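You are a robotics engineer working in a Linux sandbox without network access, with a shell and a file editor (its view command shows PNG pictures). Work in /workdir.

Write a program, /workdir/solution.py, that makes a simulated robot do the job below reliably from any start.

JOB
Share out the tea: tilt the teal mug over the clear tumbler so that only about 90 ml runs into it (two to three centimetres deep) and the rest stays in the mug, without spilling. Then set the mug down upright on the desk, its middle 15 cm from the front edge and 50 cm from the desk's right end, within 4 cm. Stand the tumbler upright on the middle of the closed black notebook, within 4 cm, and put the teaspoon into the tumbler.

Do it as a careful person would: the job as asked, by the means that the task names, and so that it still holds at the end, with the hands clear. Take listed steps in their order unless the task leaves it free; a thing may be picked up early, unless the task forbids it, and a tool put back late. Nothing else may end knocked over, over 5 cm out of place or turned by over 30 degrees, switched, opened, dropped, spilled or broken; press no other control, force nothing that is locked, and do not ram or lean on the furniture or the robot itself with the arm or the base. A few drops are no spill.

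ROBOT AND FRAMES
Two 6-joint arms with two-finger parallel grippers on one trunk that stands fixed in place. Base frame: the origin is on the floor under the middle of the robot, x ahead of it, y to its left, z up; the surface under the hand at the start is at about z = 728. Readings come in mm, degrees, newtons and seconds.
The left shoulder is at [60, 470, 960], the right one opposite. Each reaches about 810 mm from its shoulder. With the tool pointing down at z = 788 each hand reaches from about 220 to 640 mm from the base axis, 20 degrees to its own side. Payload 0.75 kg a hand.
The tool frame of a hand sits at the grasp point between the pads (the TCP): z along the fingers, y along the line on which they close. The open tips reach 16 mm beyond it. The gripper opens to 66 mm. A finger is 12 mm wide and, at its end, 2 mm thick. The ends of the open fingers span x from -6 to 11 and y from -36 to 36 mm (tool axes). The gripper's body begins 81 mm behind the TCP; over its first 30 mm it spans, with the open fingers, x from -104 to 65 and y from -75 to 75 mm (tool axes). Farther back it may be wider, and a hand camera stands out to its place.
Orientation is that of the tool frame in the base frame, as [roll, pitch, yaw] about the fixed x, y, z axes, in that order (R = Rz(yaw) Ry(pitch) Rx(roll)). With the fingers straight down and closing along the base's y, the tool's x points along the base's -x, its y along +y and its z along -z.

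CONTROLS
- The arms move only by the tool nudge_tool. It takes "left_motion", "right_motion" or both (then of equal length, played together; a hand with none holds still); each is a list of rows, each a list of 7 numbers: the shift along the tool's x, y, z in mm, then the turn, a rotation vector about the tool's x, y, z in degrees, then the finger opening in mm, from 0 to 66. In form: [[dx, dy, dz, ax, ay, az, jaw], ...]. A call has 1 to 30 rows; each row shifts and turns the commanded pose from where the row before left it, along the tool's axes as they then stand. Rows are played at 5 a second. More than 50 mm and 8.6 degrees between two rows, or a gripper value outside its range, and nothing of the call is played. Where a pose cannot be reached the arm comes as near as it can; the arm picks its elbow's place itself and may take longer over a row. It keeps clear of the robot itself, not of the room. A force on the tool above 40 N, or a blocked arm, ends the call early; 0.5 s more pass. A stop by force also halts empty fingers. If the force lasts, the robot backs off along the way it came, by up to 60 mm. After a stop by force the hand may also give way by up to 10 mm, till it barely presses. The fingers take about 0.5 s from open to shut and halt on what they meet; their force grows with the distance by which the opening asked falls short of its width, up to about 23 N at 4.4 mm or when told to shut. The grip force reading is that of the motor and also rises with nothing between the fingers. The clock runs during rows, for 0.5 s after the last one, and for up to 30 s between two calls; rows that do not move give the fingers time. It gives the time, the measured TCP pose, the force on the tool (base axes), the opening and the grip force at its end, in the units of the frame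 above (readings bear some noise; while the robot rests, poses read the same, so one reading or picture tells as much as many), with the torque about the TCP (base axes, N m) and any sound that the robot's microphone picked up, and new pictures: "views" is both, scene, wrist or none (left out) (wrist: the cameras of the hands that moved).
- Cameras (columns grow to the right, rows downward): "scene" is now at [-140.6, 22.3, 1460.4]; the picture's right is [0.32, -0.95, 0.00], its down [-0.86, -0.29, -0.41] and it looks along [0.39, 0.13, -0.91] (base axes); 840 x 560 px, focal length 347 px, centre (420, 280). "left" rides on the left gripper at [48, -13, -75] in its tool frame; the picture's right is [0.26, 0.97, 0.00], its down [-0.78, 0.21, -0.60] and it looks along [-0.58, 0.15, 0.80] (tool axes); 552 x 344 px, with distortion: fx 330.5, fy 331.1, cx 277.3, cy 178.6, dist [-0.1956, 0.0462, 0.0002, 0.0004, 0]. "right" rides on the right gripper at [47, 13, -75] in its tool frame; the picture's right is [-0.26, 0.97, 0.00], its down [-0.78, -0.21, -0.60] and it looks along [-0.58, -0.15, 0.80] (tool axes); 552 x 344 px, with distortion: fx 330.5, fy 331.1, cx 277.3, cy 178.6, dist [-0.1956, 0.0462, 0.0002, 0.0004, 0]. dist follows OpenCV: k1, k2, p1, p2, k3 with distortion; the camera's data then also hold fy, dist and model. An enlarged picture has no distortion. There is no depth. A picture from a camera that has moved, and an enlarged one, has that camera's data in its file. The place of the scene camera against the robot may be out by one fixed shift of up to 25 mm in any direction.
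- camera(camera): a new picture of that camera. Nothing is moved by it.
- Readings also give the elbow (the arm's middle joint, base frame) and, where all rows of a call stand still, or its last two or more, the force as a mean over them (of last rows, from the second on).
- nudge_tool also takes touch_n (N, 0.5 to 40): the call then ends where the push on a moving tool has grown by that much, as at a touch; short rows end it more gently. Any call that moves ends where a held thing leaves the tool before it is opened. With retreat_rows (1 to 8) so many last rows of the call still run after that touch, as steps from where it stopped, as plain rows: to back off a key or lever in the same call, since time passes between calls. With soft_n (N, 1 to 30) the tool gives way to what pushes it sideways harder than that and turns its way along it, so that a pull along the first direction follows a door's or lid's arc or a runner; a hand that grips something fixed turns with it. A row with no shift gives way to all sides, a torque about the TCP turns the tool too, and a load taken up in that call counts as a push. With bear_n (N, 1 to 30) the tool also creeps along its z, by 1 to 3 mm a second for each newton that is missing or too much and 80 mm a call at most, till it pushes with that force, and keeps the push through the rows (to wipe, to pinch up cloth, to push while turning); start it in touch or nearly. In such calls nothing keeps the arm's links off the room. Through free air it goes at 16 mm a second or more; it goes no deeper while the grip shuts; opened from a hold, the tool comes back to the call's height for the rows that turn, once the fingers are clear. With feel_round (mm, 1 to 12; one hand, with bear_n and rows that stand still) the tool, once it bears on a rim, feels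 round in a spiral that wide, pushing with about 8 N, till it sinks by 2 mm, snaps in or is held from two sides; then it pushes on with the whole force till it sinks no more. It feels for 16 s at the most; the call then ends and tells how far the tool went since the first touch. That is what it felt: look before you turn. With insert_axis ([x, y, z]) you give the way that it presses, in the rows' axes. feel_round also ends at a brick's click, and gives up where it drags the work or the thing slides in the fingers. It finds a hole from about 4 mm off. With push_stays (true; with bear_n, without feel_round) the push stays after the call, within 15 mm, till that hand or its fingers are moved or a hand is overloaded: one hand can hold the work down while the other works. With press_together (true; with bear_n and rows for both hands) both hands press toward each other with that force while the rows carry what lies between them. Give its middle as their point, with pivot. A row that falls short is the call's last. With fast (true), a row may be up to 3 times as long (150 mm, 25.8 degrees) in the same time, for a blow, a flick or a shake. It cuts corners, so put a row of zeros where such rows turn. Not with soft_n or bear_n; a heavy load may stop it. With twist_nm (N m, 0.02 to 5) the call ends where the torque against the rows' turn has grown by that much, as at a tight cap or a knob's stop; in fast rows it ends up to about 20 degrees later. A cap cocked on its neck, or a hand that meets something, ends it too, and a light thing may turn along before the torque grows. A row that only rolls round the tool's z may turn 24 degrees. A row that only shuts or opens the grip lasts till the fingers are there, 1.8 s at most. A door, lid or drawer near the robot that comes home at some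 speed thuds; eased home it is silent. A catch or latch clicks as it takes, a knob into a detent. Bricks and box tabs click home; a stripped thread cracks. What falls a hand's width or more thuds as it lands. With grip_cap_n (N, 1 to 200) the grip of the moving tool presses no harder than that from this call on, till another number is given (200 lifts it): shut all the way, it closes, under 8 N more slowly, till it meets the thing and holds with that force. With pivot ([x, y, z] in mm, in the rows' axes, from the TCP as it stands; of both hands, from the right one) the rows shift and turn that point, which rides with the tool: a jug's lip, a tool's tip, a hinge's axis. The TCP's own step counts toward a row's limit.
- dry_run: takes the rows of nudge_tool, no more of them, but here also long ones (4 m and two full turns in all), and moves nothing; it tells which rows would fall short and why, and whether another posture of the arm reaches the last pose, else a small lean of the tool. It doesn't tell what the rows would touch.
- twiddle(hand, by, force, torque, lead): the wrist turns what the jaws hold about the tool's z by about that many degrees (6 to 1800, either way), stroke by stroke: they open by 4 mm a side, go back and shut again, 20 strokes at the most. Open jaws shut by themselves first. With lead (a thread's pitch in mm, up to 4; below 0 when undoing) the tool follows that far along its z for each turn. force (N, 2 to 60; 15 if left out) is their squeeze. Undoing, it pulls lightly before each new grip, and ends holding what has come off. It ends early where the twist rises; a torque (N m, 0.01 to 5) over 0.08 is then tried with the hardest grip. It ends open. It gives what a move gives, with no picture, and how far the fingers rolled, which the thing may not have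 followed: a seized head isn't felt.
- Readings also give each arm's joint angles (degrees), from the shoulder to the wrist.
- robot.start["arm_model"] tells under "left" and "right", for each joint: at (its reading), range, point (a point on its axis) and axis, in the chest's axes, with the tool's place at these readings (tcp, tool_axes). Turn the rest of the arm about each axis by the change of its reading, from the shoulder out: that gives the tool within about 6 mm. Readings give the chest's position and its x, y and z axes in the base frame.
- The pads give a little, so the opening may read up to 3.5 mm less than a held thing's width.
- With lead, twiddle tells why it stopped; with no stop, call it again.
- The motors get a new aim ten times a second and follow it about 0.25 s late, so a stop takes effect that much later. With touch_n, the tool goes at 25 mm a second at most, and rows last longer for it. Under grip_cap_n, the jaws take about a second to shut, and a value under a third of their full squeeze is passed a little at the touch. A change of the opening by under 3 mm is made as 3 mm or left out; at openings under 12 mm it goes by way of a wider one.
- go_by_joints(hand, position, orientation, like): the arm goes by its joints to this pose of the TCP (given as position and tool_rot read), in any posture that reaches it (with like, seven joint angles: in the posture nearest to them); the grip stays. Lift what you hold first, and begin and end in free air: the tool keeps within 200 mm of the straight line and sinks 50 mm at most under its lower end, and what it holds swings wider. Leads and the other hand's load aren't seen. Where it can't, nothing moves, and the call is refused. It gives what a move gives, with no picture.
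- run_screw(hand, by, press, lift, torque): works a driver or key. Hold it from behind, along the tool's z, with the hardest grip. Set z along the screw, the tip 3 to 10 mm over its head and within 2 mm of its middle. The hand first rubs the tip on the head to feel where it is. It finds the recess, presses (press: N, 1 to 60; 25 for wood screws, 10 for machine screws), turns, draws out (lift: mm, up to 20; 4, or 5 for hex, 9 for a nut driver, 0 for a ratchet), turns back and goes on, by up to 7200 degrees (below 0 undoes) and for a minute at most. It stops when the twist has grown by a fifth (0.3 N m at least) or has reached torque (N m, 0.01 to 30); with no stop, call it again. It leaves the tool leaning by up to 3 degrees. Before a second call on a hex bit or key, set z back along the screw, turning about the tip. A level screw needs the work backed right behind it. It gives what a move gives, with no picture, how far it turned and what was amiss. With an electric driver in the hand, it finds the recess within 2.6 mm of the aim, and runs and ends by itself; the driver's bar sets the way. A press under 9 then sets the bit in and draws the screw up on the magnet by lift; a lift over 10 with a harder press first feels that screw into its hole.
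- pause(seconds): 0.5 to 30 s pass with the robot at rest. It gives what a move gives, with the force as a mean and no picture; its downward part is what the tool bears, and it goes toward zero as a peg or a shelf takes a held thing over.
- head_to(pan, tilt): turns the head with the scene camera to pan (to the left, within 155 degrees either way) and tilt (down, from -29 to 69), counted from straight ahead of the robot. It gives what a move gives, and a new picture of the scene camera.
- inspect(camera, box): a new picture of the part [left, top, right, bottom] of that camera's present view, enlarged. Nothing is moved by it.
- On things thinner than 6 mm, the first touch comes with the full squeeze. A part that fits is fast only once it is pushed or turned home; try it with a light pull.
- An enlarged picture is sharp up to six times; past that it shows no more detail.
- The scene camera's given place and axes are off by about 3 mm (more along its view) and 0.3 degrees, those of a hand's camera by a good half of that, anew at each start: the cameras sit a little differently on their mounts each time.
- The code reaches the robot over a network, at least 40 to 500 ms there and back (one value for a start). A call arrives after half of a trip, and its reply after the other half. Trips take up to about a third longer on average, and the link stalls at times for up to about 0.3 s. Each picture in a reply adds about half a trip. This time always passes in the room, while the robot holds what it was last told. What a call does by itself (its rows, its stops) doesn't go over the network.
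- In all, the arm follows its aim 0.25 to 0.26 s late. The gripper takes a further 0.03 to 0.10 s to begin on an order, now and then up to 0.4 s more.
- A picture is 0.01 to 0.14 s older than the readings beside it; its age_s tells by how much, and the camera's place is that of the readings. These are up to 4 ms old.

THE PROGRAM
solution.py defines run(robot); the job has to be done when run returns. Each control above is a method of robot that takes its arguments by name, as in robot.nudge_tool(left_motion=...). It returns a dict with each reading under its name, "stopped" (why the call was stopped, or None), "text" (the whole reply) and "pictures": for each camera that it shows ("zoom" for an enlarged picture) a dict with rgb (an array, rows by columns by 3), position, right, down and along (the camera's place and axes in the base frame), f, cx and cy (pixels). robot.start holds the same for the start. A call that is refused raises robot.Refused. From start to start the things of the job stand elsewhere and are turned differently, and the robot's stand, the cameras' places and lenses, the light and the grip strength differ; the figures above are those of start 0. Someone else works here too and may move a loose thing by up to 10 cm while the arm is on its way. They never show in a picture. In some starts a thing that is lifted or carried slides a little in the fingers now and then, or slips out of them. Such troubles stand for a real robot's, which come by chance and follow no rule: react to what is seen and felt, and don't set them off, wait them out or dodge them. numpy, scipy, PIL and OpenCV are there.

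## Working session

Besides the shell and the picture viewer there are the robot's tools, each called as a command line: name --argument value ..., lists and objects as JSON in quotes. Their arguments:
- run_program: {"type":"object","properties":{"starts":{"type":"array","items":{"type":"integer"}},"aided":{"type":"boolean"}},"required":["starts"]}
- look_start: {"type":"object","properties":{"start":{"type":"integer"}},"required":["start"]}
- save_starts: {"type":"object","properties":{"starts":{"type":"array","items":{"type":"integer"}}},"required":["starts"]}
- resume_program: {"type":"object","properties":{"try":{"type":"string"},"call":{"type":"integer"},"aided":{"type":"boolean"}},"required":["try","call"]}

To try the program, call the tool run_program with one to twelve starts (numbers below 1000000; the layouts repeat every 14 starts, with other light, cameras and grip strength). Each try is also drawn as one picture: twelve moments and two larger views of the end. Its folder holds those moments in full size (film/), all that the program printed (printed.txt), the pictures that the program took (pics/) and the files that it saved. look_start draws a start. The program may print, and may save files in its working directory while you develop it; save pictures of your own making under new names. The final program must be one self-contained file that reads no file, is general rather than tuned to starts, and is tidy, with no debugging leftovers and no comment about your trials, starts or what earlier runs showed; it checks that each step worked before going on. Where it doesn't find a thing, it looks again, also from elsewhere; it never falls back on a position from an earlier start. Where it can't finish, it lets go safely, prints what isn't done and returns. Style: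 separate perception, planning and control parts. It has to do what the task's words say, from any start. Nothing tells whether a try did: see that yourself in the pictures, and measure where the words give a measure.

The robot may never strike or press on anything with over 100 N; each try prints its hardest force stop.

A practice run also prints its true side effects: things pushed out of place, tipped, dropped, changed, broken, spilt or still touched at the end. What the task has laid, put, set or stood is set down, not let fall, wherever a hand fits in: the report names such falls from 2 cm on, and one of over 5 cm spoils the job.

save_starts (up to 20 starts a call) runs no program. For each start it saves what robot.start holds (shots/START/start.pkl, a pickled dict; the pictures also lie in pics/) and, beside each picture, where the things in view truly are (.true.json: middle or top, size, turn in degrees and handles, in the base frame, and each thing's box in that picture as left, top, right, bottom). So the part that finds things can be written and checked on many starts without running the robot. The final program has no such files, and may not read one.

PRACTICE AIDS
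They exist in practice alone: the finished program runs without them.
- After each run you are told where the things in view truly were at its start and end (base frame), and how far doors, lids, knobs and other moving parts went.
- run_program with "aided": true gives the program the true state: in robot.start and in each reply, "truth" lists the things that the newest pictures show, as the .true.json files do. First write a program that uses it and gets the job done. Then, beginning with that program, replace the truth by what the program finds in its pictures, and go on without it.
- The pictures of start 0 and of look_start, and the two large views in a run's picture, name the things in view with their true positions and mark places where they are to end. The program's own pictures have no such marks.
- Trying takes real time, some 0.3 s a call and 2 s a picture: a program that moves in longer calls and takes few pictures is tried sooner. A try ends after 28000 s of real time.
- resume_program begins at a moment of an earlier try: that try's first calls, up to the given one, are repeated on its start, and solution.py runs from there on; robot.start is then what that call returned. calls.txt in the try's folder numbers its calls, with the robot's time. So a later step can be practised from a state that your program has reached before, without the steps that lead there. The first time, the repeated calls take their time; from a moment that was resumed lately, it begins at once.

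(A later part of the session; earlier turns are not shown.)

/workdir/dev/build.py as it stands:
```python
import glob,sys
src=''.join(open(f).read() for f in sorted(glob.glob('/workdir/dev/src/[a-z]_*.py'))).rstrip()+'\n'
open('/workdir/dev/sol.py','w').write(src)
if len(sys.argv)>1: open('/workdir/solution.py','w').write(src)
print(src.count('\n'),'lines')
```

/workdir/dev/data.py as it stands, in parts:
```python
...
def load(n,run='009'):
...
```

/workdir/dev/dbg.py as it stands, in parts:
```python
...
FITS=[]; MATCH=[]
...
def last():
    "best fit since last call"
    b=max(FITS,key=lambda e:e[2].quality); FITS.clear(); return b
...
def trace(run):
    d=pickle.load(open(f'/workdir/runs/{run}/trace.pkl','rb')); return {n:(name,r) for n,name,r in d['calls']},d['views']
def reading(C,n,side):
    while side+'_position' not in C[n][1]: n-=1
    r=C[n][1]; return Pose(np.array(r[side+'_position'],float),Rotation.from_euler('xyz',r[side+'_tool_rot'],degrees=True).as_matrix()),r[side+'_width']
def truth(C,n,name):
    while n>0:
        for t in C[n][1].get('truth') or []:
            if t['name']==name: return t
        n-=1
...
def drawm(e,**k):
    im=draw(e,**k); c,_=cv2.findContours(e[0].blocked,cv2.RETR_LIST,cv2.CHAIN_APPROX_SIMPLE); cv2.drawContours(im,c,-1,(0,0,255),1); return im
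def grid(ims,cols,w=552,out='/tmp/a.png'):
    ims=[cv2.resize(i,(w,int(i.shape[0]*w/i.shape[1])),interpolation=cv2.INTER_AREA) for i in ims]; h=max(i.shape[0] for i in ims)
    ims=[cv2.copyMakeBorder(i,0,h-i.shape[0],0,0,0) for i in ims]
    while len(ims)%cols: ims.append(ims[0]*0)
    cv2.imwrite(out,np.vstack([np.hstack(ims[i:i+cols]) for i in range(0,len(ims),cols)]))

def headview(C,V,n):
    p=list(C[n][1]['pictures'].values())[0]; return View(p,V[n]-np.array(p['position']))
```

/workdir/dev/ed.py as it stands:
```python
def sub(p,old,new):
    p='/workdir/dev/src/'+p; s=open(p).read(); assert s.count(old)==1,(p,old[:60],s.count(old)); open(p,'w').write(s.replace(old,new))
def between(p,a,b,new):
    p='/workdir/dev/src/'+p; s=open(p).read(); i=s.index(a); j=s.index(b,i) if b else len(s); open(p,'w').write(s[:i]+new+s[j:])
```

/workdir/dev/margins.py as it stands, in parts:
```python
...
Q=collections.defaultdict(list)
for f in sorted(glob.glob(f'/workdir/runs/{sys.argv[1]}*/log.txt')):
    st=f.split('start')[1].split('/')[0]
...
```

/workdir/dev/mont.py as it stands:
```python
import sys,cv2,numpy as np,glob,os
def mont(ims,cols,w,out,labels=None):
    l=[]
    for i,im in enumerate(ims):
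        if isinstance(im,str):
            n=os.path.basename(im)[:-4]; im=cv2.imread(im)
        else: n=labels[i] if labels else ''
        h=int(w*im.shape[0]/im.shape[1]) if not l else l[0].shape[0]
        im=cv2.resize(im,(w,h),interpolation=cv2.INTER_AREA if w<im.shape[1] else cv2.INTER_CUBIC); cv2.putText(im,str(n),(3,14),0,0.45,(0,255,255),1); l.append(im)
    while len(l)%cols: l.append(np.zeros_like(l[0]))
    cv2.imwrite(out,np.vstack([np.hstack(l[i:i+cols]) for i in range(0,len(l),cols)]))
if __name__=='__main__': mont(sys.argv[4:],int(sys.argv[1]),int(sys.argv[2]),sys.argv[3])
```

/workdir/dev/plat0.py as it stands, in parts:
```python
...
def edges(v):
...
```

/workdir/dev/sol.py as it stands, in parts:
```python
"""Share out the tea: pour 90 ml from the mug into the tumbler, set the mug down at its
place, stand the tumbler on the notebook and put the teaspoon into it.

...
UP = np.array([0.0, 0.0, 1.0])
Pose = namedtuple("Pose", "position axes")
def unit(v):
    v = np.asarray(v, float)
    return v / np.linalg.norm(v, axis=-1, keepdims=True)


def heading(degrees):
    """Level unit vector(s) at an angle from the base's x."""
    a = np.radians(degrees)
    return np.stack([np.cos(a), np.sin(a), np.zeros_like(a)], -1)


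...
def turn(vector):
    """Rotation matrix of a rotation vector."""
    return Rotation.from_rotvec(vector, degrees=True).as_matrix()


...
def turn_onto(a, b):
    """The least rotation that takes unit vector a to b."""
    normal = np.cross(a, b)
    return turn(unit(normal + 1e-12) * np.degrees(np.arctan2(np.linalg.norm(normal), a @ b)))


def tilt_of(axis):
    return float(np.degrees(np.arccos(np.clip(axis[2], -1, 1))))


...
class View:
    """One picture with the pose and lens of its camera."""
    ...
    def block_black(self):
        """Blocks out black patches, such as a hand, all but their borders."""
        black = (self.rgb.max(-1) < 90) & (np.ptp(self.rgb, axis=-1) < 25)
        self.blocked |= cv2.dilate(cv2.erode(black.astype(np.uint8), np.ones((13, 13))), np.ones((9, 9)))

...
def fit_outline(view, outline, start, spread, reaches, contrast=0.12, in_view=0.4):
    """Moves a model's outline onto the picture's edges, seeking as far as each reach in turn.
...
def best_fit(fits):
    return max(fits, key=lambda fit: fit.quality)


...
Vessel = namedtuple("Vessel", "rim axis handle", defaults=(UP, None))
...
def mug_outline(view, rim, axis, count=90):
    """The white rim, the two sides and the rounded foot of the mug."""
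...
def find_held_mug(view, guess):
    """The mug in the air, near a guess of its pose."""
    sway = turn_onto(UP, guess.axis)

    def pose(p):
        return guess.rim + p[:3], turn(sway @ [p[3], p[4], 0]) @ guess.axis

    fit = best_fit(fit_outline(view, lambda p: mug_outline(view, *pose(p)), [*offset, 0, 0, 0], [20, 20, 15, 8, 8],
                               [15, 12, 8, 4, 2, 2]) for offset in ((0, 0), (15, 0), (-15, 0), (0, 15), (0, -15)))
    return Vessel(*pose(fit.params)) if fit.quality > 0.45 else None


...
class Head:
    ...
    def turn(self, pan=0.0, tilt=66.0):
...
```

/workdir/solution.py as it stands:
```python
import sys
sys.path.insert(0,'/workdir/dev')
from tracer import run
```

```bash
cd /workdir/dev; cat > t38.py <<'E'
from dbg import *
C,V=trace('028_start149')
ims=[]
for n in (33,35,38,41,84,86):
    v=headview(C,V,n); v.block_black()
    t=truth(C,n,'mug'); print(n,t)
    tool,w=reading(C,n,'right')
    grip=Pose(np.array([34,1.5,-32.]),None)
    g={33:([428.7,-125.8,941.],37.3),35:([429.9,-129.2,905.5],51),38:([434,-129,890],51),41:([444,-131,882],51),84:([434,-129,890],51),86:([444,-131,882],51)}[n]
    ax=np.array([0,-np.sin(np.radians(g[1])),np.cos(np.radians(g[1]))])
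    r=find_held_mug(v,Vessel(np.array(g[0],float),ax)); print(r,[ (f.params,round(f.quality,2)) for _,_,f in FITS])
    ims.append(drawm(last()))
grid(ims,3,w=600)
E
python t38.py
```

```text
33 {'name': 'mug', 'centre': [445.0, -92.0, 905.0], 'size': [116.0, 78.0, 95.0], 'yaw': 11.0, 'tilt': 37, 'foot_top_z': [838.0, 972.0], 'handles': [[497.0, -87.0, 917.0]]}
Vessel(rim=array([ 428.7, -125.8,  941. ]), axis=array([ 0. , -0.6,  0.8]), handle=None) [(array([ 0. ,  0. ,  0. , -0.1,  1.8]), np.float64(0.85)), (array([ 0.1,  0. , -0. , -0.1,  1.9]), np.float64(0.85)), (array([-0. ,  0. ,  0.1, -0.1,  1.8]), np.float64(0.85)), (array([-0. ,  0. ,  0. , -0.1,  1.8]), np.float64(0.85)), (array([ 0. ,  0. ,  0. , -0.1,  1.8]), np.float64(0.85))]
35 {'name': 'mug', 'centre': [448.0, -88.0, 878.0], 'size': [116.0, 78.0, 95.0], 'yaw': 8.0, 'tilt': 51, 'foot_top_z': [809.0, 946.0], 'handles': [[500.0, -87.0, 891.0]]}
Vessel(rim=array([ 429.9, -129.2,  905.5]), axis=array([ 0. , -0.8,  0.6]), handle=None) [(array([ 0. ,  0. , -0. , -0. ,  0.5]), np.float64(0.84)), (array([ 0.1,  0. , -0. , -0. ,  0.5]), np.float64(0.84)), (array([ 0. ,  0. ,  0. , -0. ,  0.5]), np.float64(0.84)), (array([ 0. ,  0. , -0. , -0. ,  0.5]), np.float64(0.84)), (array([ 0. ,  0. , -0. , -0. ,  0.5]), np.float64(0.84))]
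38 {'name': 'mug', 'centre': [452.0, -88.0, 861.0], 'size': [116.0, 78.0, 95.0], 'yaw': 8.0, 'tilt': 51, 'foot_top_z': [792.0, 930.0], 'handles': [[504.0, -87.0, 875.0]]}
Vessel(rim=array([ 421.4, -127.4,  902.9]), axis=array([-0. , -0.8,  0.6]), handle=None) [(array([-13. ,   1.7,  13.4,  -1.4,  -2.1]), np.float64(0.69)), (array([-12.6,   1.6,  12.9,  -1.4,  -2.1]), np.float64(0.7)), (array([-14.3,   1.9,  14.9,  -1.5,  -2.4]), np.float64(0.68)), (array([-14.1,   1.8,  14.7,  -1.5,  -2.3]), np.float64(0.68)), (array([-13.6,   1.8,  14.1,  -1.4,  -2.3]), np.float64(0.67))]
41 {'name': 'mug', 'centre': [462.0, -89.0, 851.0], 'size': [116.0, 78.0, 95.0], 'yaw': 9.0, 'tilt': 52, 'foot_top_z': [783.0, 918.0], 'handles': [[515.0, -87.0, 863.0]]}
Vessel(rim=array([ 424.4, -128. ,  903.4]), axis=array([-0. , -0.8,  0.6]), handle=None) [(array([-21.4,   3.3,  23.6,  -1.7,  -2.1]), np.float64(0.59)), (array([-19.6,   3. ,  21.4,  -1.4,  -1.8]), np.float64(0.6)), (array([-21.5,   3.3,  23.6,  -1.7,  -2.1]), np.float64(0.59)), (array([-21.5,   3.3,  23.6,  -1.7,  -2.1]), np.float64(0.6)), (array([-21.4,   3.3,  23.5,  -1.7,  -2.1]), np.float64(0.59))]
84 {'name': 'mug', 'centre': [451.0, -91.0, 861.0], 'size': [116.0, 78.0, 95.0], 'yaw': 4.0, 'tilt': 51, 'foot_top_z': [795.0, 926.0], 'handles': [[504.0, -93.0, 871.0]]}
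Vessel(rim=array([ 421.9, -128.8,  901.9]), axis=array([-0. , -0.8,  0.6]), handle=None) [(array([-14.6,   0.6,  14.9,  -1.6,  -2.3]), np.float64(0.66)), (array([-12.1,   0.2,  11.9,  -1.4,  -1.9]), np.float64(0.71)), (array([-15. ,   0.7,  15.3,  -1.6,  -2.4]), np.float64(0.66)), (array([-15.4,   0.7,  15.8,  -1.7,  -2.5]), np.float64(0.67)), (array([-16.2,   0.9,  16.7,  -1.8,  -2.6]), np.float64(0.66))]
86 {'name': 'mug', 'centre': [460.0, -91.0, 850.0], 'size': [116.0, 78.0, 95.0], 'yaw': 5.0, 'tilt': 52, 'foot_top_z': [786.0, 913.0], 'handles': [[513.0, -92.0, 858.0]]}
Vessel(rim=array([ 430.1, -129.9,  893.5]), axis=array([-0. , -0.8,  0.6]), handle=None) [(array([-23. ,   2.6,  22.3,  -1.5,  -2.1]), np.float64(0.63)), (array([-22.3,   2.5,  21.4,  -1.4,  -1.9]), np.float64(0.61)), (array([-23.4,   2.7,  22.8,  -1.5,  -2.1]), np.float64(0.64)), (array([-13.9,   1.1,  11.5,  -0.4,  -0.5]), np.float64(0.65)), (array([-22.7,   2.5,  21.9,  -1.4,  -2. ]), np.float64(0.63))]
```

View /tmp/a.png

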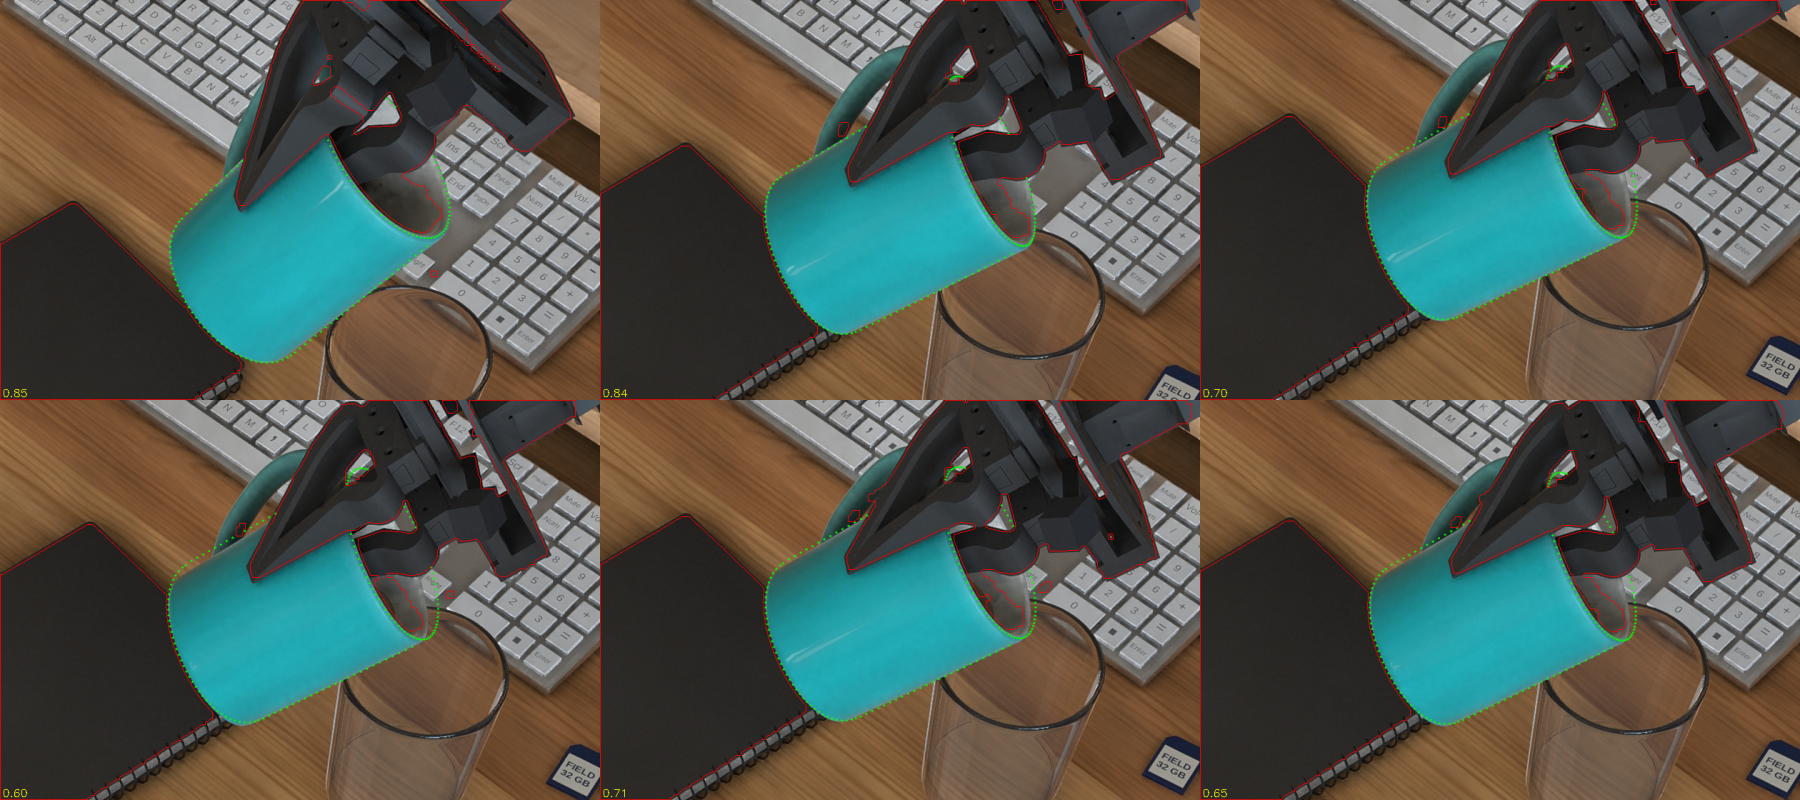

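```bash
cd /workdir/dev; cat > t39.py <<'E'
"held-mug sightings with truth -> held2.pkl"
from dbg import *
import re,os
D=[]
for f in sorted(glob.glob('/workdir/runs/02[4-8]*/log.txt')):
    run=f.split('/')[3]
    if not os.path.exists(f'/workdir/runs/{run}/trace.pkl'): continue
    L=open(f).read().splitlines()
    hits=[re.match(r'  \[(\d+)\] find_held_mug: rim\[(.*)\] tilt ([\d.]+)@(-?\d+).*q=([\d.]+)',l) for l in L]
    hits=[h for h in hits if h]
    if not hits: continue
    C,V=trace(run)
    for h in hits:
        n=int(h[1]); t=[x for x in C[n][1].get('truth') or [] if x['name']=='mug']
        if not t: continue
        p=list(C[n][1]['pictures'].values())[0]
        tilt,b=float(h[3]),float(h[4])
        axis=np.sin(np.radians(tilt))*heading(b)+np.cos(np.radians(tilt))*UP
        D.append(dict(run=run,n=n,pic=p,shift=V[n]-np.array(p['position']),rim=np.array(h[2].split(),float),axis=axis,q=float(h[5]),t=t[0]))
pickle.dump(D,open('held2.pkl','wb')); print(len(D))
def err(rim,axis,t):
    c=np.array(t['centre']); h=np.array(t['handles'][0])-c; h=unit(h-(h@axis)*axis)
    return rim-48.5*axis+19*h-c
E=[]
for d in D:
    v=View(d['pic'],d['shift']); e=err(d['rim'],d['axis'],d['t']); s=unit(d['rim']-v.position)
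    E.append([e@s,np.linalg.norm(e-(e@s)*s),d['q'],tilt_of(d['axis'])-d['t']['tilt']])
    if abs(e@s)>6: print(d['run'],d['n'],np.round(E[-1],2),d['t']['tilt'])
E=np.array(E); print(np.percentile(E,[1,10,50,90,99],axis=0).round(2))
E
python t39.py
```

```text
79
027_start108 48 [-6.1  3.3  0.8 -0.2] 4
028_start135 37 [-15.4   4.    0.7  -1.2] 51
028_start149 38 [-15.7   4.1   0.7  -1.2] 51
028_start149 41 [-31.8   7.5   0.6  -2.6] 52
028_start149 84 [-14.4   2.8   0.7  -1.3] 51
028_start149 86 [-32.5   6.9   0.7  -2.8] 52
[[-31.9   0.3   0.6  -2.6]
 [ -2.8   1.    0.7  -0.9]
 [  0.6   2.6   0.8  -0.3]
 [  2.4   4.8   0.9   0.3]
 [  3.2   7.    0.9   0.7]]
```

```bash
cd /workdir/dev; ls ../runs | cut -c1-3 | uniq -c | tr '\n' ' '; sed -i "s#02\[4-8\]\*#0[12]*#" t39.py; python t39.py
```

```text
      1 002       1 004       1 005       1 006       1 007       1 008       6 009       1 010       1 011       3 012       1 013       4 014       4 015       4 016       1 017       4 018       2 019       6 020       6 021       7 022       6 023       1 024       1 025       1 026      10 027       6 028 223
013_start0 44 [11.3  3.4  0.6  0.1] 4
016_start4 47 [-7.6  2.3  0.6  0.2] 2
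018_start12 48 [-6.4  0.5  0.8 -0.3] 1
018_start4 60 [8.4 1.5 0.6 1.5] 34
020_start6 39 [-30.2   1.2   0.8   0.4] 44
027_start108 48 [-6.1  3.3  0.8 -0.2] 4
028_start135 37 [-15.4   4.    0.7  -1.2] 51
028_start149 38 [-15.7   4.1   0.7  -1.2] 51
028_start149 41 [-31.8   7.5   0.6  -2.6] 52
028_start149 84 [-14.4   2.8   0.7  -1.3] 51
028_start149 86 [-32.5   6.9   0.7  -2.8] 52
[[-27.    0.2   0.6  -1.3]
 [ -3.4   0.6   0.6  -0.8]
 [  0.2   2.1   0.8  -0.3]
 [  3.1   4.2   0.9   0.3]
 [  5.4   6.9   0.9   0.7]]
```

```bash
cd /workdir/dev; cat > t40.py <<'E'
import sys
from dbg import *
sol.fit_outline=_fo=__import__('dbg')._fo; fit_outline=_fo
from multiprocessing import Pool
D=pickle.load(open('held2.pkl','rb'))
def err(rim,axis,t):
    c=np.array(t['centre']); h=np.array(t['handles'][0])-c; h=unit(h-(h@axis)*axis)
    return rim-48.5*axis+19*h-c
def old(view,guess):
    sway = turn_onto(UP, guess.axis)
    def pose(p): return guess.rim + p[:3], turn(sway @ [p[3], p[4], 0]) @ guess.axis
    fit = best_fit(fit_outline(view, lambda p: mug_outline(view, *pose(p)), [*offset, 0, 0, 0], [20, 20, 15, 8, 8],
                               [15, 12, 8, 4, 2, 2]) for offset in ((0, 0), (15, 0), (-15, 0), (0, 15), (0, -15)))
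    return Vessel(*pose(fit.params)),fit.quality
def staged(view,guess,depth=1.0,last=(2,1,1),sd=10):
    sway = turn_onto(UP, guess.axis); sight=turn_onto(UP,unit(guess.rim-view.position))
    def pose(p): return guess.rim + sight@p[:3], turn(sway @ [p[3], p[4], 0]) @ guess.axis
    out=lambda p: mug_outline(view, *pose(p))
    fit = best_fit(fit_outline(view, out, [*offset, 0, 0, 0], [20, 20, depth, 8, 8],
                               [15, 12, 8, 4, 2]) for offset in ((0, 0), (15, 0), (-15, 0), (0, 15), (0, -15)))
    fit=fit_outline(view,out,fit.params,[5,5,sd,3,3],last)
    return Vessel(*pose(fit.params)),fit.quality
VAR=dict(old=old,st=staged,st2=lambda v,g:staged(v,g,0.2,(1.5,1,1)),st3=lambda v,g:staged(v,g,0.2,(1,1,1),3))
def one(a):
    i,name=a; d=D[i]; v=View(d['pic'],d['shift']); v.block_black(); s=unit(d['rim']-v.position)
    e=err(d['rim'],d['axis'],d['t']); ref=d['rim']-(e@s)*s
    rng=np.random.default_rng(i)
    g=Vessel(ref+rng.normal(0,5,3),turn(rng.normal(0,2,3))@d['axis'])
    r,q=VAR[name](v,g); e=err(r.rim,r.axis,d['t'])
    return e@s,np.linalg.norm(e-(e@s)*s),q,tilt_of(r.axis)-d['t']['tilt']
if __name__=='__main__':
  for name in sys.argv[1:]:
    with Pool(2) as P: E=np.array(P.map(one,[(i,name) for i in range(len(D))]))
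    print(name,'rms',np.sqrt((E**2).mean(0)).round(2)); print(np.percentile(E,[0,1,10,50,90,99,100],axis=0).round(2).T.tolist())
    print([(D[i]['run'],D[i]['n'],round(E[i,0]),round(E[i,2],2)) for i in np.flatnonzero(abs(E[:,0])>7)])
E
export OMP_NUM_THREADS=1; time python t40.py old st st2 st3
```

```text
old rms [4.  2.8 0.8 0.5]
[[-31.67, -17.63, -2.51, 0.36, 2.87, 4.71, 5.34], [0.06, 0.18, 0.63, 2.04, 4.22, 6.71, 8.12], [0.6, 0.66, 0.74, 0.82, 0.9, 0.95, 0.95], [-2.62, -1.5, -0.82, -0.29, 0.27, 0.63, 0.94]]
[('028_start135', 37, -15, np.float64(0.66)), ('028_start149', 38, -18, np.float64(0.68)), ('028_start149', 41, -32, np.float64(0.6)), ('028_start149', 84, -17, np.float64(0.66)), ('028_start149', 86, -27, np.float64(0.62))]
st rms [2.2 2.7 0.8 0.5]
[[-6.21, -5.98, -2.32, 0.48, 3.12, 4.7, 5.3], [0.06, 0.22, 0.57, 2.01, 4.07, 6.24, 8.18], [0.72, 0.72, 0.78, 0.85, 0.93, 0.98, 1.0], [-1.02, -0.95, -0.77, -0.28, 0.3, 0.62, 0.81]]
[]
st2 rms [2.2 2.7 0.8 0.5]
[[-6.19, -5.97, -2.35, 0.44, 3.13, 5.02, 6.13], [0.06, 0.22, 0.55, 2.01, 4.07, 6.24, 8.18], [0.72, 0.72, 0.78, 0.85, 0.93, 0.98, 1.0], [-1.02, -0.95, -0.77, -0.28, 0.3, 0.77, 0.97]]
[]
st3 rms [2.2 2.7 0.8 0.5]
[[-6.35, -5.96, -2.31, 0.48, 3.02, 4.89, 7.13], [0.07, 0.21, 0.55, 2.01, 4.1, 6.23, 8.17], [0.72, 0.72, 0.77, 0.85, 0.93, 0.98, 1.0], [-1.01, -0.95, -0.76, -0.28, 0.27, 0.78, 1.04]]
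[('028_start149', 86, 7, np.float64(0.81))]
real	1m32.784s
user	2m58.502s
sys	0m4.311s
```

```bash
cd /workdir/dev; sed -i 's/rng.normal(0,5,3),turn(rng.normal(0,2,3))/rng.normal(0,9,3),turn(rng.normal(0,3.5,3))/' t40.py; export OMP_NUM_THREADS=1; time python t40.py old st
```

```text
old rms [8.3 3.2 0.8 1.1]
[[-89.79, -31.65, -3.12, 0.35, 2.84, 4.71, 5.37], [0.06, 0.18, 0.67, 2.06, 4.58, 7.95, 17.0], [0.28, 0.38, 0.73, 0.82, 0.9, 0.94, 0.95], [-2.67, -1.91, -0.84, -0.29, 0.31, 6.28, 8.78]]
[('013_start0', 44, -54, np.float64(0.45)), ('020_start11', 35, -31, np.float64(0.81)), ('021_start21', 33, -90, np.float64(0.36)), ('028_start135', 37, -16, np.float64(0.66)), ('028_start149', 38, -16, np.float64(0.71)), ('028_start149', 41, -32, np.float64(0.6)), ('028_start149', 84, -14, np.float64(0.72)), ('028_start149', 86, -26, np.float64(0.63))]
st rms [2.3 2.8 0.8 0.6]
[[-7.04, -6.07, -2.36, 0.45, 3.13, 5.03, 6.85], [0.06, 0.22, 0.57, 2.02, 4.11, 6.78, 14.22], [0.28, 0.69, 0.77, 0.85, 0.93, 0.98, 1.0], [-1.02, -0.95, -0.77, -0.28, 0.3, 0.98, 5.16]]
[('021_start15', 52, -7, np.float64(0.28))]
real	0m44.710s
user	1m26.073s
sys	0m2.130s
```

```bash
cd /workdir/dev; python - <<'E'
from ed import *
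sub('src/c_things.py','''    """The mug in the air, near a guess of its pose."""
    sway = turn_onto(UP, guess.axis)

    def pose(p):
        return guess.rim + p[:3], turn(sway @ [p[3], p[4], 0]) @ guess.axis

    fit = best_fit(fit_outline(view, lambda p: mug_outline(view, *pose(p)), [*offset, 0, 0, 0], [20, 20, 15, 8, 8],
                               [15, 12, 8, 4, 2, 2]) for offset in ((0, 0), (15, 0), (-15, 0), (0, 15), (0, -15)))
    return Vessel(*pose(fit.params)) if fit.quality > 0.45 else None
''','''    """The mug in the air, near a guess. Its distance shows only in its size, so that is fitted last, on close edges."""
    sway, sight = turn_onto(UP, guess.axis), turn_onto(UP, unit(view.position - guess.rim))

    def pose(p):
        return guess.rim + sight @ p[:3], turn(sway @ [p[3], p[4], 0]) @ guess.axis

    def outline(p):
        return mug_outline(view, *pose(p))

    fit = best_fit(fit_outline(view, outline, [*offset, 0, 0, 0], [20, 20, 1, 8, 8], [15, 12, 8, 4, 2])
                   for offset in ((0, 0), (15, 0), (-15, 0), (0, 15), (0, -15)))
    fit = fit_outline(view, outline, fit.params, [5, 5, 10, 3, 3], [2, 1, 1])
    return Vessel(*pose(fit.params)) if fit.quality > 0.52 else None
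''')
E
python build.py; python - <<'E'
import re
s=open('/workdir/dev/t40.py').read()
s=s.replace("VAR=dict(","def cur(v,g):\n    r=sol.find_held_mug(v,g); return (r,1) if r else (g,0)\nVAR=dict(cur=cur,")
open('/workdir/dev/t40.py','w').write(s)
E
OMP_NUM_THREADS=1 python t40.py cur; awk 'length>120' sol.py; cd ../runs; for s in 191 205; do cat 028_start$s/printed.txt; grep -v "^  " 028_start$s/log.txt | cut -c1-170; done
```

```text
1695 lines
cur rms [5.8 4.5 1.  0.9]
[[-53.93, -30.16, -3.12, 0.37, 2.84, 4.72, 5.37], [0.06, 0.18, 0.67, 2.06, 4.58, 24.67, 32.76], [0.0, 0.22, 1.0, 1.0, 1.0, 1.0, 1.0], [-4.82, -2.51, -0.85, -0.29, 0.3, 0.86, 7.79]]
[('013_start0', 44, -54, np.float64(1.0)), ('020_start11', 35, -31, np.float64(1.0)), ('028_start135', 37, -16, np.float64(1.0)), ('028_start149', 38, -16, np.float64(1.0)), ('028_start149', 41, -32, np.float64(1.0)), ('028_start149', 84, -14, np.float64(1.0)), ('028_start149', 86, -26, np.float64(1.0))]
The tumbler holds 84 ml.
The job is done.
recover [0] 
locate_goal [3] mug[297.0, -211.0, 775.0]/42.0/0 tum[433.0, -158.0, 774.0]/177.0/0 not[483.0, 35.0, 734.0]/38.0/0 tea[639.0, 270.0, 735.0]/128.0/0
recover [12] mug[297.0, -211.0, 775.0]/42.0/0 tum[433.0, -158.0, 774.0]/177.0/0 not[483.0, 35.0, 734.0]/38.0/0 tea[639.0, 270.0, 735.0]/128.0/0
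share_tea [14] mug[297.0, -211.0, 775.0]/42.0/0 tum[433.0, -158.0, 774.0]/177.0/0 not[483.0, 35.0, 734.0]/38.0/0 tea[639.0, 270.0, 735.0]/128.0/0
take_vessel [19] mug[297.0, -211.0, 775.0]/42.0/0 tum[433.0, -158.0, 774.0]/177.0/0 not[483.0, 35.0, 734.0]/38.0/0 tea[639.0, 270.0, 735.0]/128.0/0
pour [29] mug[297.0, -216.0, 892.0]/37.0/2 tum[433.0, -158.0, 774.0]/177.0/0 not[483.0, 35.0, 734.0]/38.0/0 tea[639.0, 270.0, 735.0]/128.0/0
stand_mug [46] mug[456.0, -94.0, 912.0]/6.0/35 tum[433.0, -158.0, 774.0]/177.0/0 not[483.0, 35.0, 734.0]/38.0/0 tea[639.0, 270.0, 735.0]/128.0/0
stand [51] mug[288.0, -233.0, 826.0]/38.0/1 tum[433.0, -158.0, 774.0]/177.0/0 not[483.0, 35.0, 734.0]/38.0/0 tea[639.0, 270.0, 735.0]/128.0/0
recover [62] mug[278.0, -227.0, 775.0]/38.0/0 tum[433.0, -158.0, 774.0]/177.0/0 not[483.0, 35.0, 734.0]/38.0/0 tea[639.0, 270.0, 735.0]/128.0/0
move_tumbler [68] mug[278.0, -227.0, 775.0]/38.0/0 tum[433.0, -158.0, 774.0]/177.0/0 not[483.0, 35.0, 734.0]/38.0/0 tea[639.0, 270.0, 735.0]/128.0/0
take_vessel [68] mug[278.0, -227.0, 775.0]/38.0/0 tum[433.0, -158.0, 774.0]/177.0/0 not[483.0, 35.0, 734.0]/38.0/0 tea[639.0, 270.0, 735.0]/128.0/0
stand [82] mug[278.0, -227.0, 775.0]/38.0/0 tum[350.0, -40.0, 831.0]/159.0/5 not[483.0, 35.0, 734.0]/38.0/0 tea[639.0, 270.0, 735.0]/128.0/0
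recover [101] mug[278.0, -227.0, 775.0]/38.0/0 tum[357.0, -37.0, 774.0]/159.0/0 not[483.0, 35.0, 734.0]/38.0/0 tea[639.0, 270.0, 735.0]/128.0/0
move_tumbler [108] mug[278.0, -227.0, 775.0]/38.0/0 tum[357.0, -37.0, 774.0]/159.0/0 not[483.0, 35.0, 734.0]/38.0/0 tea[639.0, 270.0, 735.0]/128.0/0
take_vessel [108] mug[278.0, -227.0, 775.0]/38.0/0 tum[357.0, -37.0, 774.0]/159.0/0 not[483.0, 35.0, 734.0]/38.0/0 tea[639.0, 270.0, 735.0]/128.0/0
stand [121] mug[278.0, -227.0, 775.0]/38.0/0 tum[488.0, 39.0, 858.0]/-178.0/8 not[483.0, 35.0, 734.0]/38.0/0 tea[639.0, 270.0, 735.0]/128.0/0
recover [142] mug[278.0, -227.0, 775.0]/38.0/0 tum[493.0, 29.0, 787.0]/-176.0/0 not[483.0, 35.0, 734.0]/38.0/0 tea[639.0, 270.0, 735.0]/128.0/0
put_spoon [149] mug[278.0, -227.0, 775.0]/38.0/0 tum[493.0, 29.0, 787.0]/-176.0/0 not[483.0, 35.0, 734.0]/38.0/0 tea[639.0, 270.0, 735.0]/128.0/0
take_spoon [151] mug[278.0, -227.0, 775.0]/38.0/0 tum[493.0, 29.0, 787.0]/-176.0/0 not[483.0, 35.0, 734.0]/38.0/0 tea[639.0, 270.0, 735.0]/128.0/0
recover [175] mug[278.0, -227.0, 775.0]/38.0/0 tum[517.0, 37.0, 787.0]/-159.0/0 not[483.0, 35.0, 734.0]/38.0/0 tea[519.0, 24.0, 808.0]/105.0/54
move_tumbler [182] mug[278.0, -227.0, 775.0]/38.0/0 tum[517.0, 37.0, 787.0]/-159.0/0 not[483.0, 35.0, 734.0]/38.0/0 tea[519.0, 24.0, 808.0]/105.0/54
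take_vessel [182] mug[278.0, -227.0, 775.0]/38.0/0 tum[517.0, 37.0, 787.0]/-159.0/0 not[483.0, 35.0, 734.0]/38.0/0 tea[519.0, 24.0, 808.0]/105.0/54
stand [197] mug[278.0, -227.0, 775.0]/38.0/0 tum[485.0, 40.0, 845.0]/-164.0/7 not[483.0, 35.0, 734.0]/38.0/0 tea[488.0, 30.0, 867.0]/108.0/58
recover [217] mug[278.0, -227.0, 775.0]/38.0/0 tum[482.0, 31.0, 787.0]/-164.0/0 not[483.0, 35.0, 734.0]/38.0/0 tea[488.0, 20.0, 808.0]/106.0/54
The tumbler holds 89 ml.
The job is done.
recover [0] 
locate_goal [3] mug[297.0, -211.0, 775.0]/41.0/0 tum[433.0, -158.0, 774.0]/177.0/0 not[483.0, 35.0, 734.0]/38.0/0 tea[639.0, 270.0, 735.0]/128.0/0
recover [12] mug[297.0, -211.0, 775.0]/41.0/0 tum[433.0, -158.0, 774.0]/177.0/0 not[483.0, 35.0, 734.0]/38.0/0 tea[639.0, 270.0, 735.0]/128.0/0
share_tea [14] mug[297.0, -211.0, 775.0]/41.0/0 tum[433.0, -158.0, 774.0]/177.0/0 not[483.0, 35.0, 734.0]/38.0/0 tea[639.0, 270.0, 735.0]/128.0/0
take_vessel [19] mug[297.0, -211.0, 775.0]/41.0/0 tum[433.0, -158.0, 774.0]/177.0/0 not[483.0, 35.0, 734.0]/38.0/0 tea[639.0, 270.0, 735.0]/128.0/0
pour [29] mug[292.0, -219.0, 893.0]/30.0/6 tum[433.0, -158.0, 774.0]/177.0/0 not[483.0, 35.0, 734.0]/38.0/0 tea[639.0, 270.0, 735.0]/128.0/0
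stand_mug [45] mug[453.0, -93.0, 914.0]/8.0/38 tum[433.0, -158.0, 774.0]/177.0/0 not[483.0, 35.0, 734.0]/38.0/0 tea[639.0, 270.0, 735.0]/128.0/0
stand [50] mug[289.0, -228.0, 825.0]/40.0/2 tum[433.0, -158.0, 774.0]/177.0/0 not[483.0, 35.0, 734.0]/38.0/0 tea[639.0, 270.0, 735.0]/128.0/0
recover [61] mug[278.0, -226.0, 775.0]/40.0/0 tum[433.0, -158.0, 774.0]/177.0/0 not[483.0, 35.0, 734.0]/38.0/0 tea[639.0, 270.0, 735.0]/128.0/0
move_tumbler [67] mug[278.0, -226.0, 775.0]/40.0/0 tum[433.0, -158.0, 774.0]/177.0/0 not[483.0, 35.0, 734.0]/38.0/0 tea[639.0, 270.0, 735.0]/128.0/0
take_vessel [67] mug[278.0, -226.0, 775.0]/40.0/0 tum[433.0, -158.0, 774.0]/177.0/0 not[483.0, 35.0, 734.0]/38.0/0 tea[639.0, 270.0, 735.0]/128.0/0
stand [79] mug[278.0, -226.0, 775.0]/40.0/0 tum[352.0, -38.0, 832.0]/157.0/4 not[483.0, 35.0, 734.0]/38.0/0 tea[639.0, 270.0, 735.0]/128.0/0
recover [99] mug[278.0, -226.0, 775.0]/40.0/0 tum[361.0, -33.0, 774.0]/158.0/0 not[483.0, 35.0, 734.0]/38.0/0 tea[639.0, 270.0, 735.0]/128.0/0
move_tumbler [106] mug[278.0, -226.0, 775.0]/40.0/0 tum[361.0, -33.0, 774.0]/158.0/0 not[483.0, 35.0, 734.0]/38.0/0 tea[639.0, 270.0, 735.0]/128.0/0
take_vessel [106] mug[278.0, -226.0, 775.0]/40.0/0 tum[361.0, -33.0, 774.0]/158.0/0 not[483.0, 35.0, 734.0]/38.0/0 tea[639.0, 270.0, 735.0]/128.0/0
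stand [120] mug[278.0, -226.0, 775.0]/40.0/0 tum[489.0, 35.0, 854.0]/-178.0/5 not[483.0, 35.0, 734.0]/38.0/0 tea[639.0, 270.0, 735.0]/128.0/0
recover [140] mug[278.0, -226.0, 775.0]/40.0/0 tum[491.0, 35.0, 787.0]/-175.0/0 not[483.0, 35.0, 734.0]/38.0/0 tea[639.0, 270.0, 735.0]/128.0/0
put_spoon [147] mug[278.0, -226.0, 775.0]/40.0/0 tum[491.0, 35.0, 787.0]/-175.0/0 not[483.0, 35.0, 734.0]/38.0/0 tea[639.0, 270.0, 735.0]/128.0/0
take_spoon [149] mug[278.0, -226.0, 775.0]/40.0/0 tum[491.0, 35.0, 787.0]/-175.0/0 not[483.0, 35.0, 734.0]/38.0/0 tea[639.0, 270.0, 735.0]/128.0/0
recover [175] mug[278.0, -226.0, 775.0]/40.0/0 tum[506.0, 41.0, 787.0]/-168.0/0 not[483.0, 35.0, 734.0]/38.0/0 tea[506.0, 28.0, 808.0]/102.0/54
move_tumbler [182] mug[278.0, -226.0, 775.0]/40.0/0 tum[506.0, 41.0, 787.0]/-168.0/0 not[483.0, 35.0, 734.0]/38.0/0 tea[506.0, 28.0, 808.0]/102.0/54
take_vessel [182] mug[278.0, -226.0, 775.0]/40.0/0 tum[506.0, 41.0, 787.0]/-168.0/0 not[483.0, 35.0, 734.0]/38.0/0 tea[506.0, 28.0, 808.0]/102.0/54
stand [197] mug[278.0, -226.0, 775.0]/40.0/0 tum[476.0, 32.0, 848.0]/-175.0/1 not[483.0, 35.0, 734.0]/38.0/0 tea[476.0, 20.0, 870.0]/96.0/54
recover [221] mug[278.0, -226.0, 775.0]/40.0/0 tum[479.0, 20.0, 787.0]/-176.0/0 not[483.0, 35.0, 734.0]/38.0/0 tea[477.0, 7.0, 808.0]/93.0/54Traceback (most recent call last):
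  File "<stdin>", line 2, in <module>
  File "/workdir/dev/ed.py", line 2, in sub
    p='/workdir/dev/src/'+p; s=open(p).read(); assert s.count(old)==1,(p,old[:60],s.count(old)); open(p,'w').write(s.replace(old,new))
                               ~~~~^^^
FileNotFoundError: [Errno 2] No such file or directory: '/workdir/dev/src/src/c_things.py'
```

```bash
cd /workdir/dev; python - <<'E'
from ed import *
sub('c_things.py','''    """The mug in the air, near a guess of its pose."""
    sway = turn_onto(UP, guess.axis)

    def pose(p):
        return guess.rim + p[:3], turn(sway @ [p[3], p[4], 0]) @ guess.axis

    fit = best_fit(fit_outline(view, lambda p: mug_outline(view, *pose(p)), [*offset, 0, 0, 0], [20, 20, 15, 8, 8],
                               [15, 12, 8, 4, 2, 2]) for offset in ((0, 0), (15, 0), (-15, 0), (0, 15), (0, -15)))
    return Vessel(*pose(fit.params)) if fit.quality > 0.45 else None
''','''    """The mug in the air, near a guess. Its distance shows only in its size, so that is fitted last, on close edges."""
    sway, sight = turn_onto(UP, guess.axis), turn_onto(UP, unit(view.position - guess.rim))

    def pose(p):
        return guess.rim + sight @ p[:3], turn(sway @ [p[3], p[4], 0]) @ guess.axis

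    def outline(p):
        return mug_outline(view, *pose(p))

    fit = best_fit(fit_outline(view, outline, [*offset, 0, 0, 0], [20, 20, 1, 8, 8], [15, 12, 8, 4, 2])
                   for offset in ((0, 0), (15, 0), (-15, 0), (0, 15), (0, -15)))
    fit = fit_outline(view, outline, fit.params, [5, 5, 10, 3, 3], [2, 1, 1])
    return Vessel(*pose(fit.params)) if fit.quality > 0.52 else None
''')
E
python build.py; OMP_NUM_THREADS=1 python t40.py cur; awk 'length>120' sol.py
cat > t41.py <<'E'
"tumbler's motion during the spoon's insertion"
from dbg import *
import re,sys,os
for f in sorted(glob.glob(f'/workdir/runs/{sys.argv[1]}*/log.txt')):
    run=f.split('/')[3]; L=open(f).read()
    ns=[int(x) for x in re.findall(r'\[(\d+)\] find_held_spoon',L)]
    if not ns: continue
    C,V=trace(run)
    for n in ns:
        t0=truth(C,n,'tumbler'); m=n+1
        while m in C and not any(t['name']=='tumbler' for t in C[m][1].get('truth') or []): m+=1
        if m not in C or t0 is None: continue
        t1=truth(C,m,'tumbler'); s0=truth(C,n,'teaspoon')
        print(run,n,'tum',t0['centre'],'moved',np.subtract(t1['centre'],t0['centre']),'spoon',s0['centre'],s0['yaw'],s0['tilt'],'->',truth(C,m,'teaspoon')['centre'])
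E
python t41.py 02; sed -n '/^put_spoon/,/^move_tumbler/p' ../runs/028_start191/log.txt | cut -c1-170
```

```text
1699 lines
cur rms [2.2 3.5 1.  0.8]
[[-6.3, -5.89, -2.36, 0.45, 3.13, 5.03, 6.96], [0.06, 0.22, 0.6, 2.03, 4.18, 6.78, 32.76], [0.0, 1.0, 1.0, 1.0, 1.0, 1.0, 1.0], [-1.02, -0.95, -0.77, -0.28, 0.32, 1.0, 8.81]]
[]
020_start10 126 tum [350.0, 89.0, 787.0] moved [0. 0. 0.] spoon [333.0, 89.0, 920.0] 41.0 76 -> [334.0, 81.0, 923.0]
020_start12 118 tum [338.0, 193.0, 787.0] moved [0. 0. 0.] spoon [326.0, 178.0, 920.0] 9.0 73 -> [318.0, 186.0, 923.0]
020_start13 144 tum [384.0, 116.0, 787.0] moved [0. 0. 0.] spoon [364.0, 99.0, 918.0] 54.0 79 -> [372.0, 108.0, 922.0]
020_start4 167 tum [382.0, 91.0, 787.0] moved [0. 0. 0.] spoon [369.0, 76.0, 924.0] 46.0 69 -> [363.0, 75.0, 921.0]
020_start6 176 tum [393.0, 125.0, 787.0] moved [0. 0. 0.] spoon [379.0, 117.0, 921.0] 66.0 77 -> [383.0, 115.0, 924.0]
021_start14 165 tum [368.0, 79.0, 787.0] moved [0. 0. 0.] spoon [363.0, 70.0, 924.0] 49.0 82 -> [357.0, 68.0, 929.0]
021_start15 133 tum [356.0, 53.0, 787.0] moved [0. 0. 0.] spoon [355.0, 42.0, 931.0] 25.0 83 -> [337.0, 44.0, 936.0]
021_start16 129 tum [378.0, 136.0, 787.0] moved [0. 0. 0.] spoon [358.0, 128.0, 911.0] 58.0 79 -> [372.0, 128.0, 913.0]
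021_start17 168 tum [376.0, 135.0, 787.0] moved [0. 0. 0.] spoon [364.0, 127.0, 921.0] 58.0 76 -> [365.0, 125.0, 921.0]
021_start19 181 tum [367.0, 96.0, 787.0] moved [0. 0. 0.] spoon [350.0, 80.0, 912.0] 45.0 73 -> [364.0, 87.0, 912.0]
022_start22 173 tum [418.0, 71.0, 787.0] moved [0. 0. 0.] spoon [404.0, 61.0, 917.0] 56.0 73 -> [411.0, 57.0, 918.0]
022_start28 173 tum [364.0, 77.0, 787.0] moved [0. 0. 0.] spoon [356.0, 66.0, 928.0] 45.0 82 -> [349.0, 69.0, 933.0]
022_start31 171 tum [374.0, 135.0, 787.0] moved [0. 0. 0.] spoon [360.0, 125.0, 914.0] 59.0 80 -> [371.0, 125.0, 917.0]
022_start32 164 tum [391.0, 110.0, 787.0] moved [0. 0. 0.] spoon [371.0, 92.0, 924.0] 49.0 71 -> [380.0, 98.0, 827.0]
022_start33 158 tum [363.0, 94.0, 787.0] moved [0. 0. 0.] spoon [342.0, 86.0, 912.0] 55.0 75 -> [359.0, 81.0, 914.0]
022_start35 128 tum [277.0, 120.0, 787.0] moved [0. 0. 0.] spoon [270.0, 110.0, 921.0] 39.0 80 -> [265.0, 112.0, 929.0]
025_start107 39 tum [481.0, 46.0, 787.0] moved [0. 0. 0.] spoon [492.0, 14.0, 926.0] 98.0 60 -> [476.0, 14.0, 919.0]
026_start107 39 tum [481.0, 46.0, 787.0] moved [0. 0. 0.] spoon [493.0, 9.0, 922.0] 97.0 54 -> [482.0, 7.0, 914.0]
027_start108 123 tum [351.0, 87.0, 787.0] moved [0. 0. 0.] spoon [338.0, 82.0, 917.0] 55.0 75 -> [338.0, 75.0, 921.0]
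027_start109 131 tum [377.0, 106.0, 787.0] moved [0. 0. 0.] spoon [354.0, 96.0, 910.0] 60.0 77 -> [371.0, 96.0, 912.0]
027_start110 128 tum [326.0, 186.0, 787.0] moved [0. 0. 0.] spoon [312.0, 171.0, 923.0] 6.0 74 -> [305.0, 179.0, 925.0]
027_start111 141 tum [389.0, 115.0, 787.0] moved [0. 0. 0.] spoon [371.0, 101.0, 922.0] 42.0 73 -> [373.0, 103.0, 926.0]
027_start112 175 tum [364.0, 75.0, 787.0] moved [0. 0. 0.] spoon [358.0, 65.0, 930.0] 63.0 84 -> [348.0, 64.0, 932.0]
027_start113 175 tum [352.0, 62.0, 787.0] moved [0. 0. 0.] spoon [349.0, 49.0, 940.0] 2.0 86 -> [330.0, 55.0, 940.0]
027_start118 154 tum [397.0, 121.0, 787.0] moved [0. 0. 0.] spoon [387.0, 107.0, 920.0] 80.0 77 -> [390.0, 109.0, 921.0]
027_start119 150 tum [273.0, 118.0, 787.0] moved [0. 0. 0.] spoon [262.0, 109.0, 933.0] 51.0 81 -> [253.0, 109.0, 935.0]
027_start120 169 tum [424.0, 63.0, 787.0] moved [0. 0. 0.] spoon [411.0, 44.0, 909.0] 59.0 73 -> [422.0, 51.0, 911.0]
027_start121 169 tum [493.0, 35.0, 787.0] moved [0. 0. 0.] spoon [497.0, 6.0, 921.0] 98.0 55 -> [495.0, -2.0, 917.0]
028_start135 177 tum [488.0, 33.0, 787.0] moved [0. 0. 0.] spoon [498.0, 2.0, 926.0] 97.0 55 -> [491.0, -5.0, 918.0]
028_start149 260 tum [492.0, 29.0, 787.0] moved [0. 0. 0.] spoon [498.0, -5.0, 922.0] 99.0 54 -> [495.0, -10.0, 917.0]
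028_start163 166 tum [500.0, 34.0, 787.0] moved [0. 0. 0.] spoon [508.0, 2.0, 925.0] 97.0 58 -> [503.0, 0.0, 914.0]
028_start177 172 tum [484.0, 31.0, 787.0] moved [0. 0. 0.] spoon [490.0, 4.0, 923.0] 98.0 54 -> [482.0, -7.0, 919.0]
028_start191 170 tum [493.0, 29.0, 787.0] moved [0. 0. 0.] spoon [498.0, -3.0, 926.0] 97.0 55 -> [494.0, -8.0, 918.0]
028_start205 169 tum [491.0, 35.0, 787.0] moved [0. 0. 0.] spoon [501.0, 0.0, 925.0] 93.0 54 -> [488.0, -2.0, 915.0]
put_spoon [149] mug[278.0, -227.0, 775.0]/38.0/0 tum[493.0, 29.0, 787.0]/-176.0/0 not[483.0, 35.0, 734.0]/38.0/0 tea[639.0, 270.0, 735.0]/128.0/0
  [150] find_spoon: [642.2 269.6 728. ] yaw 127 q=0.96 m=0.60 pic=150
take_spoon [151] mug[278.0, -227.0, 775.0]/38.0/0 tum[493.0, 29.0, 787.0]/-176.0/0 not[483.0, 35.0, 734.0]/38.0/0 tea[639.0, 270.0, 735.0]/128.0/0
  choose teaspoon 12 left face 127 lean 30
  [152] l n=18 at [528.1 408.7 970.8] err [-1.3 -7.6 -4.3] w=66.0 t=307
  [153] l n=18 at [648.3 252.5 818.5] err [-2.1 -6.1  3.5] w=66.0 t=311
  [154] find_spoon: [640.3 272.5 728. ] yaw 125 q=0.75 m=0.42 pic=154
  [155] l n=8 at [657.7 251.1 771.7] err [ 2.   0.8 -0.2] w=49.6 t=315
  [156] find_spoon: [638.7 270.7 728. ] yaw 125 q=0.88 m=0.53 pic=156
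  [157] l n=4 at [653.1 248.  752.8] err [-1.1 -0.7 -0.1] w=32.0 t=317
  [158] l n=2 at [652.4 247.6 750.1] err [-1.3 -0.6  0.7] w=32.0 t=319
  [159] l n=2 at [653.3 247.1 747.1] err [-0.4 -1.1  0.7] w=32.0 t=320
  [160] l n=2 at [652.8 246.6 744.9] err [-0.9 -1.6  1.5] w=32.0 t=321
  [161] l n=2 at [652.5 246.9 741.2] err [-1.2 -1.3  0.8] w=32.0 t=322
  [162] l n=2 at [652.8 246.6 740.4] err [-0.9 -1.6  3. ] w=31.6 t=324
  [163] l n=2 at [654.3 246.6 740.4] err [ 0.6 -1.6  6. ] w=31.6 t=325
  [164] l n=2 at [654.6 246.4 740.3] err [ 0.9 -1.8  8.9] w=30.9 t=327
  [165] l n=2 at [655.5 246.4 740.4] err [0.5 0.4 0.5] w=31.6 t=328
  [166] l n=3 at [655.4 248.6 739.8] err [ 0.4  2.6 -0.1] w=6.8 t=330
  [167] l n=13 at [653.3 250.5 843.9] err [-2.1  1.9 -5.9] w=6.8 t=333
  grip [-27.    0.   13.9] [-28.7   0.  -49.6] drift [-3.5  1.2  0. ]
  [168] l n=24 at [490.3 -19.  944.3] err [-2.2 -0.6  7.2] w=6.8 t=339
  grip [-27.    0.   13.9] [-28.7   0.  -49.6] drift [-3.5  1.2  0. ]
  [169] find_tumbler_on: rim[492.6  29.2 831.7] tilt 0.0@0 hNone q=0.76 pic=169
  [170] find_held_spoon: [7. 7. 0.] q=0.00 pic=170
  [171] l n=3 at [486.6 -24.3 936.5] err [ 1.1  1.1 -0.6] w=6.8 t=344
  [172] l n=19 at [483.7 -12.8 849.2] err [-1.8 -2.5  2.3] w=6.8 t=349
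  [173] l n=2 at [483.7 -11.5 847.7] err [-1.8 -1.2  0.8] w=6.8 t=350
  [174] l n=3 at [483.5 -11.  847.3] err [-0.2  1.1 -0.4] w=31.6 t=352
  [175] l n=7 at [484.1  40.1 867.3] err [ 0.3  1.4 -5.2] w=32.0 t=354
recover [175] mug[278.0, -227.0, 775.0]/38.0/0 tum[517.0, 37.0, 787.0]/-159.0/0 not[483.0, 35.0, 734.0]/38.0/0 tea[519.0, 24.0, 808.0]/105.0/54
  [176] l n=7 at [484.4  42.  919.2] err [0.3 1.9 1.2] w=32.0 t=357
  [177] l n=18 at [ 434.9  248.2 1008.4] err [-1.   3.   3.4] w=32.0 t=361
  [178] l n=18 at [ 291.5  521.2 1049.2] err [-1.1  1.8  0.1] w=32.0 t=366
  [180] find_mug: rim[ 266.2 -235.8  824. ] tilt 0.0@0 h36 q=0.83 pic=180
  [181] find_notebook: [486.4  40.2 741. ] yaw 128 q=0.75 m=0.71 pic=181
  [182] find_tumbler_on: rim[517.2  37.4 831.7] tilt 0.0@0 hNone q=0.66 pic=182
move_tumbler [182] mug[278.0, -227.0, 775.0]/38.0/0 tum[517.0, 37.0, 787.0]/-159.0/0 not[483.0, 35.0, 734.0]/38.0/0 tea[519.0, 24.0, 808.0]/105.0/54
```

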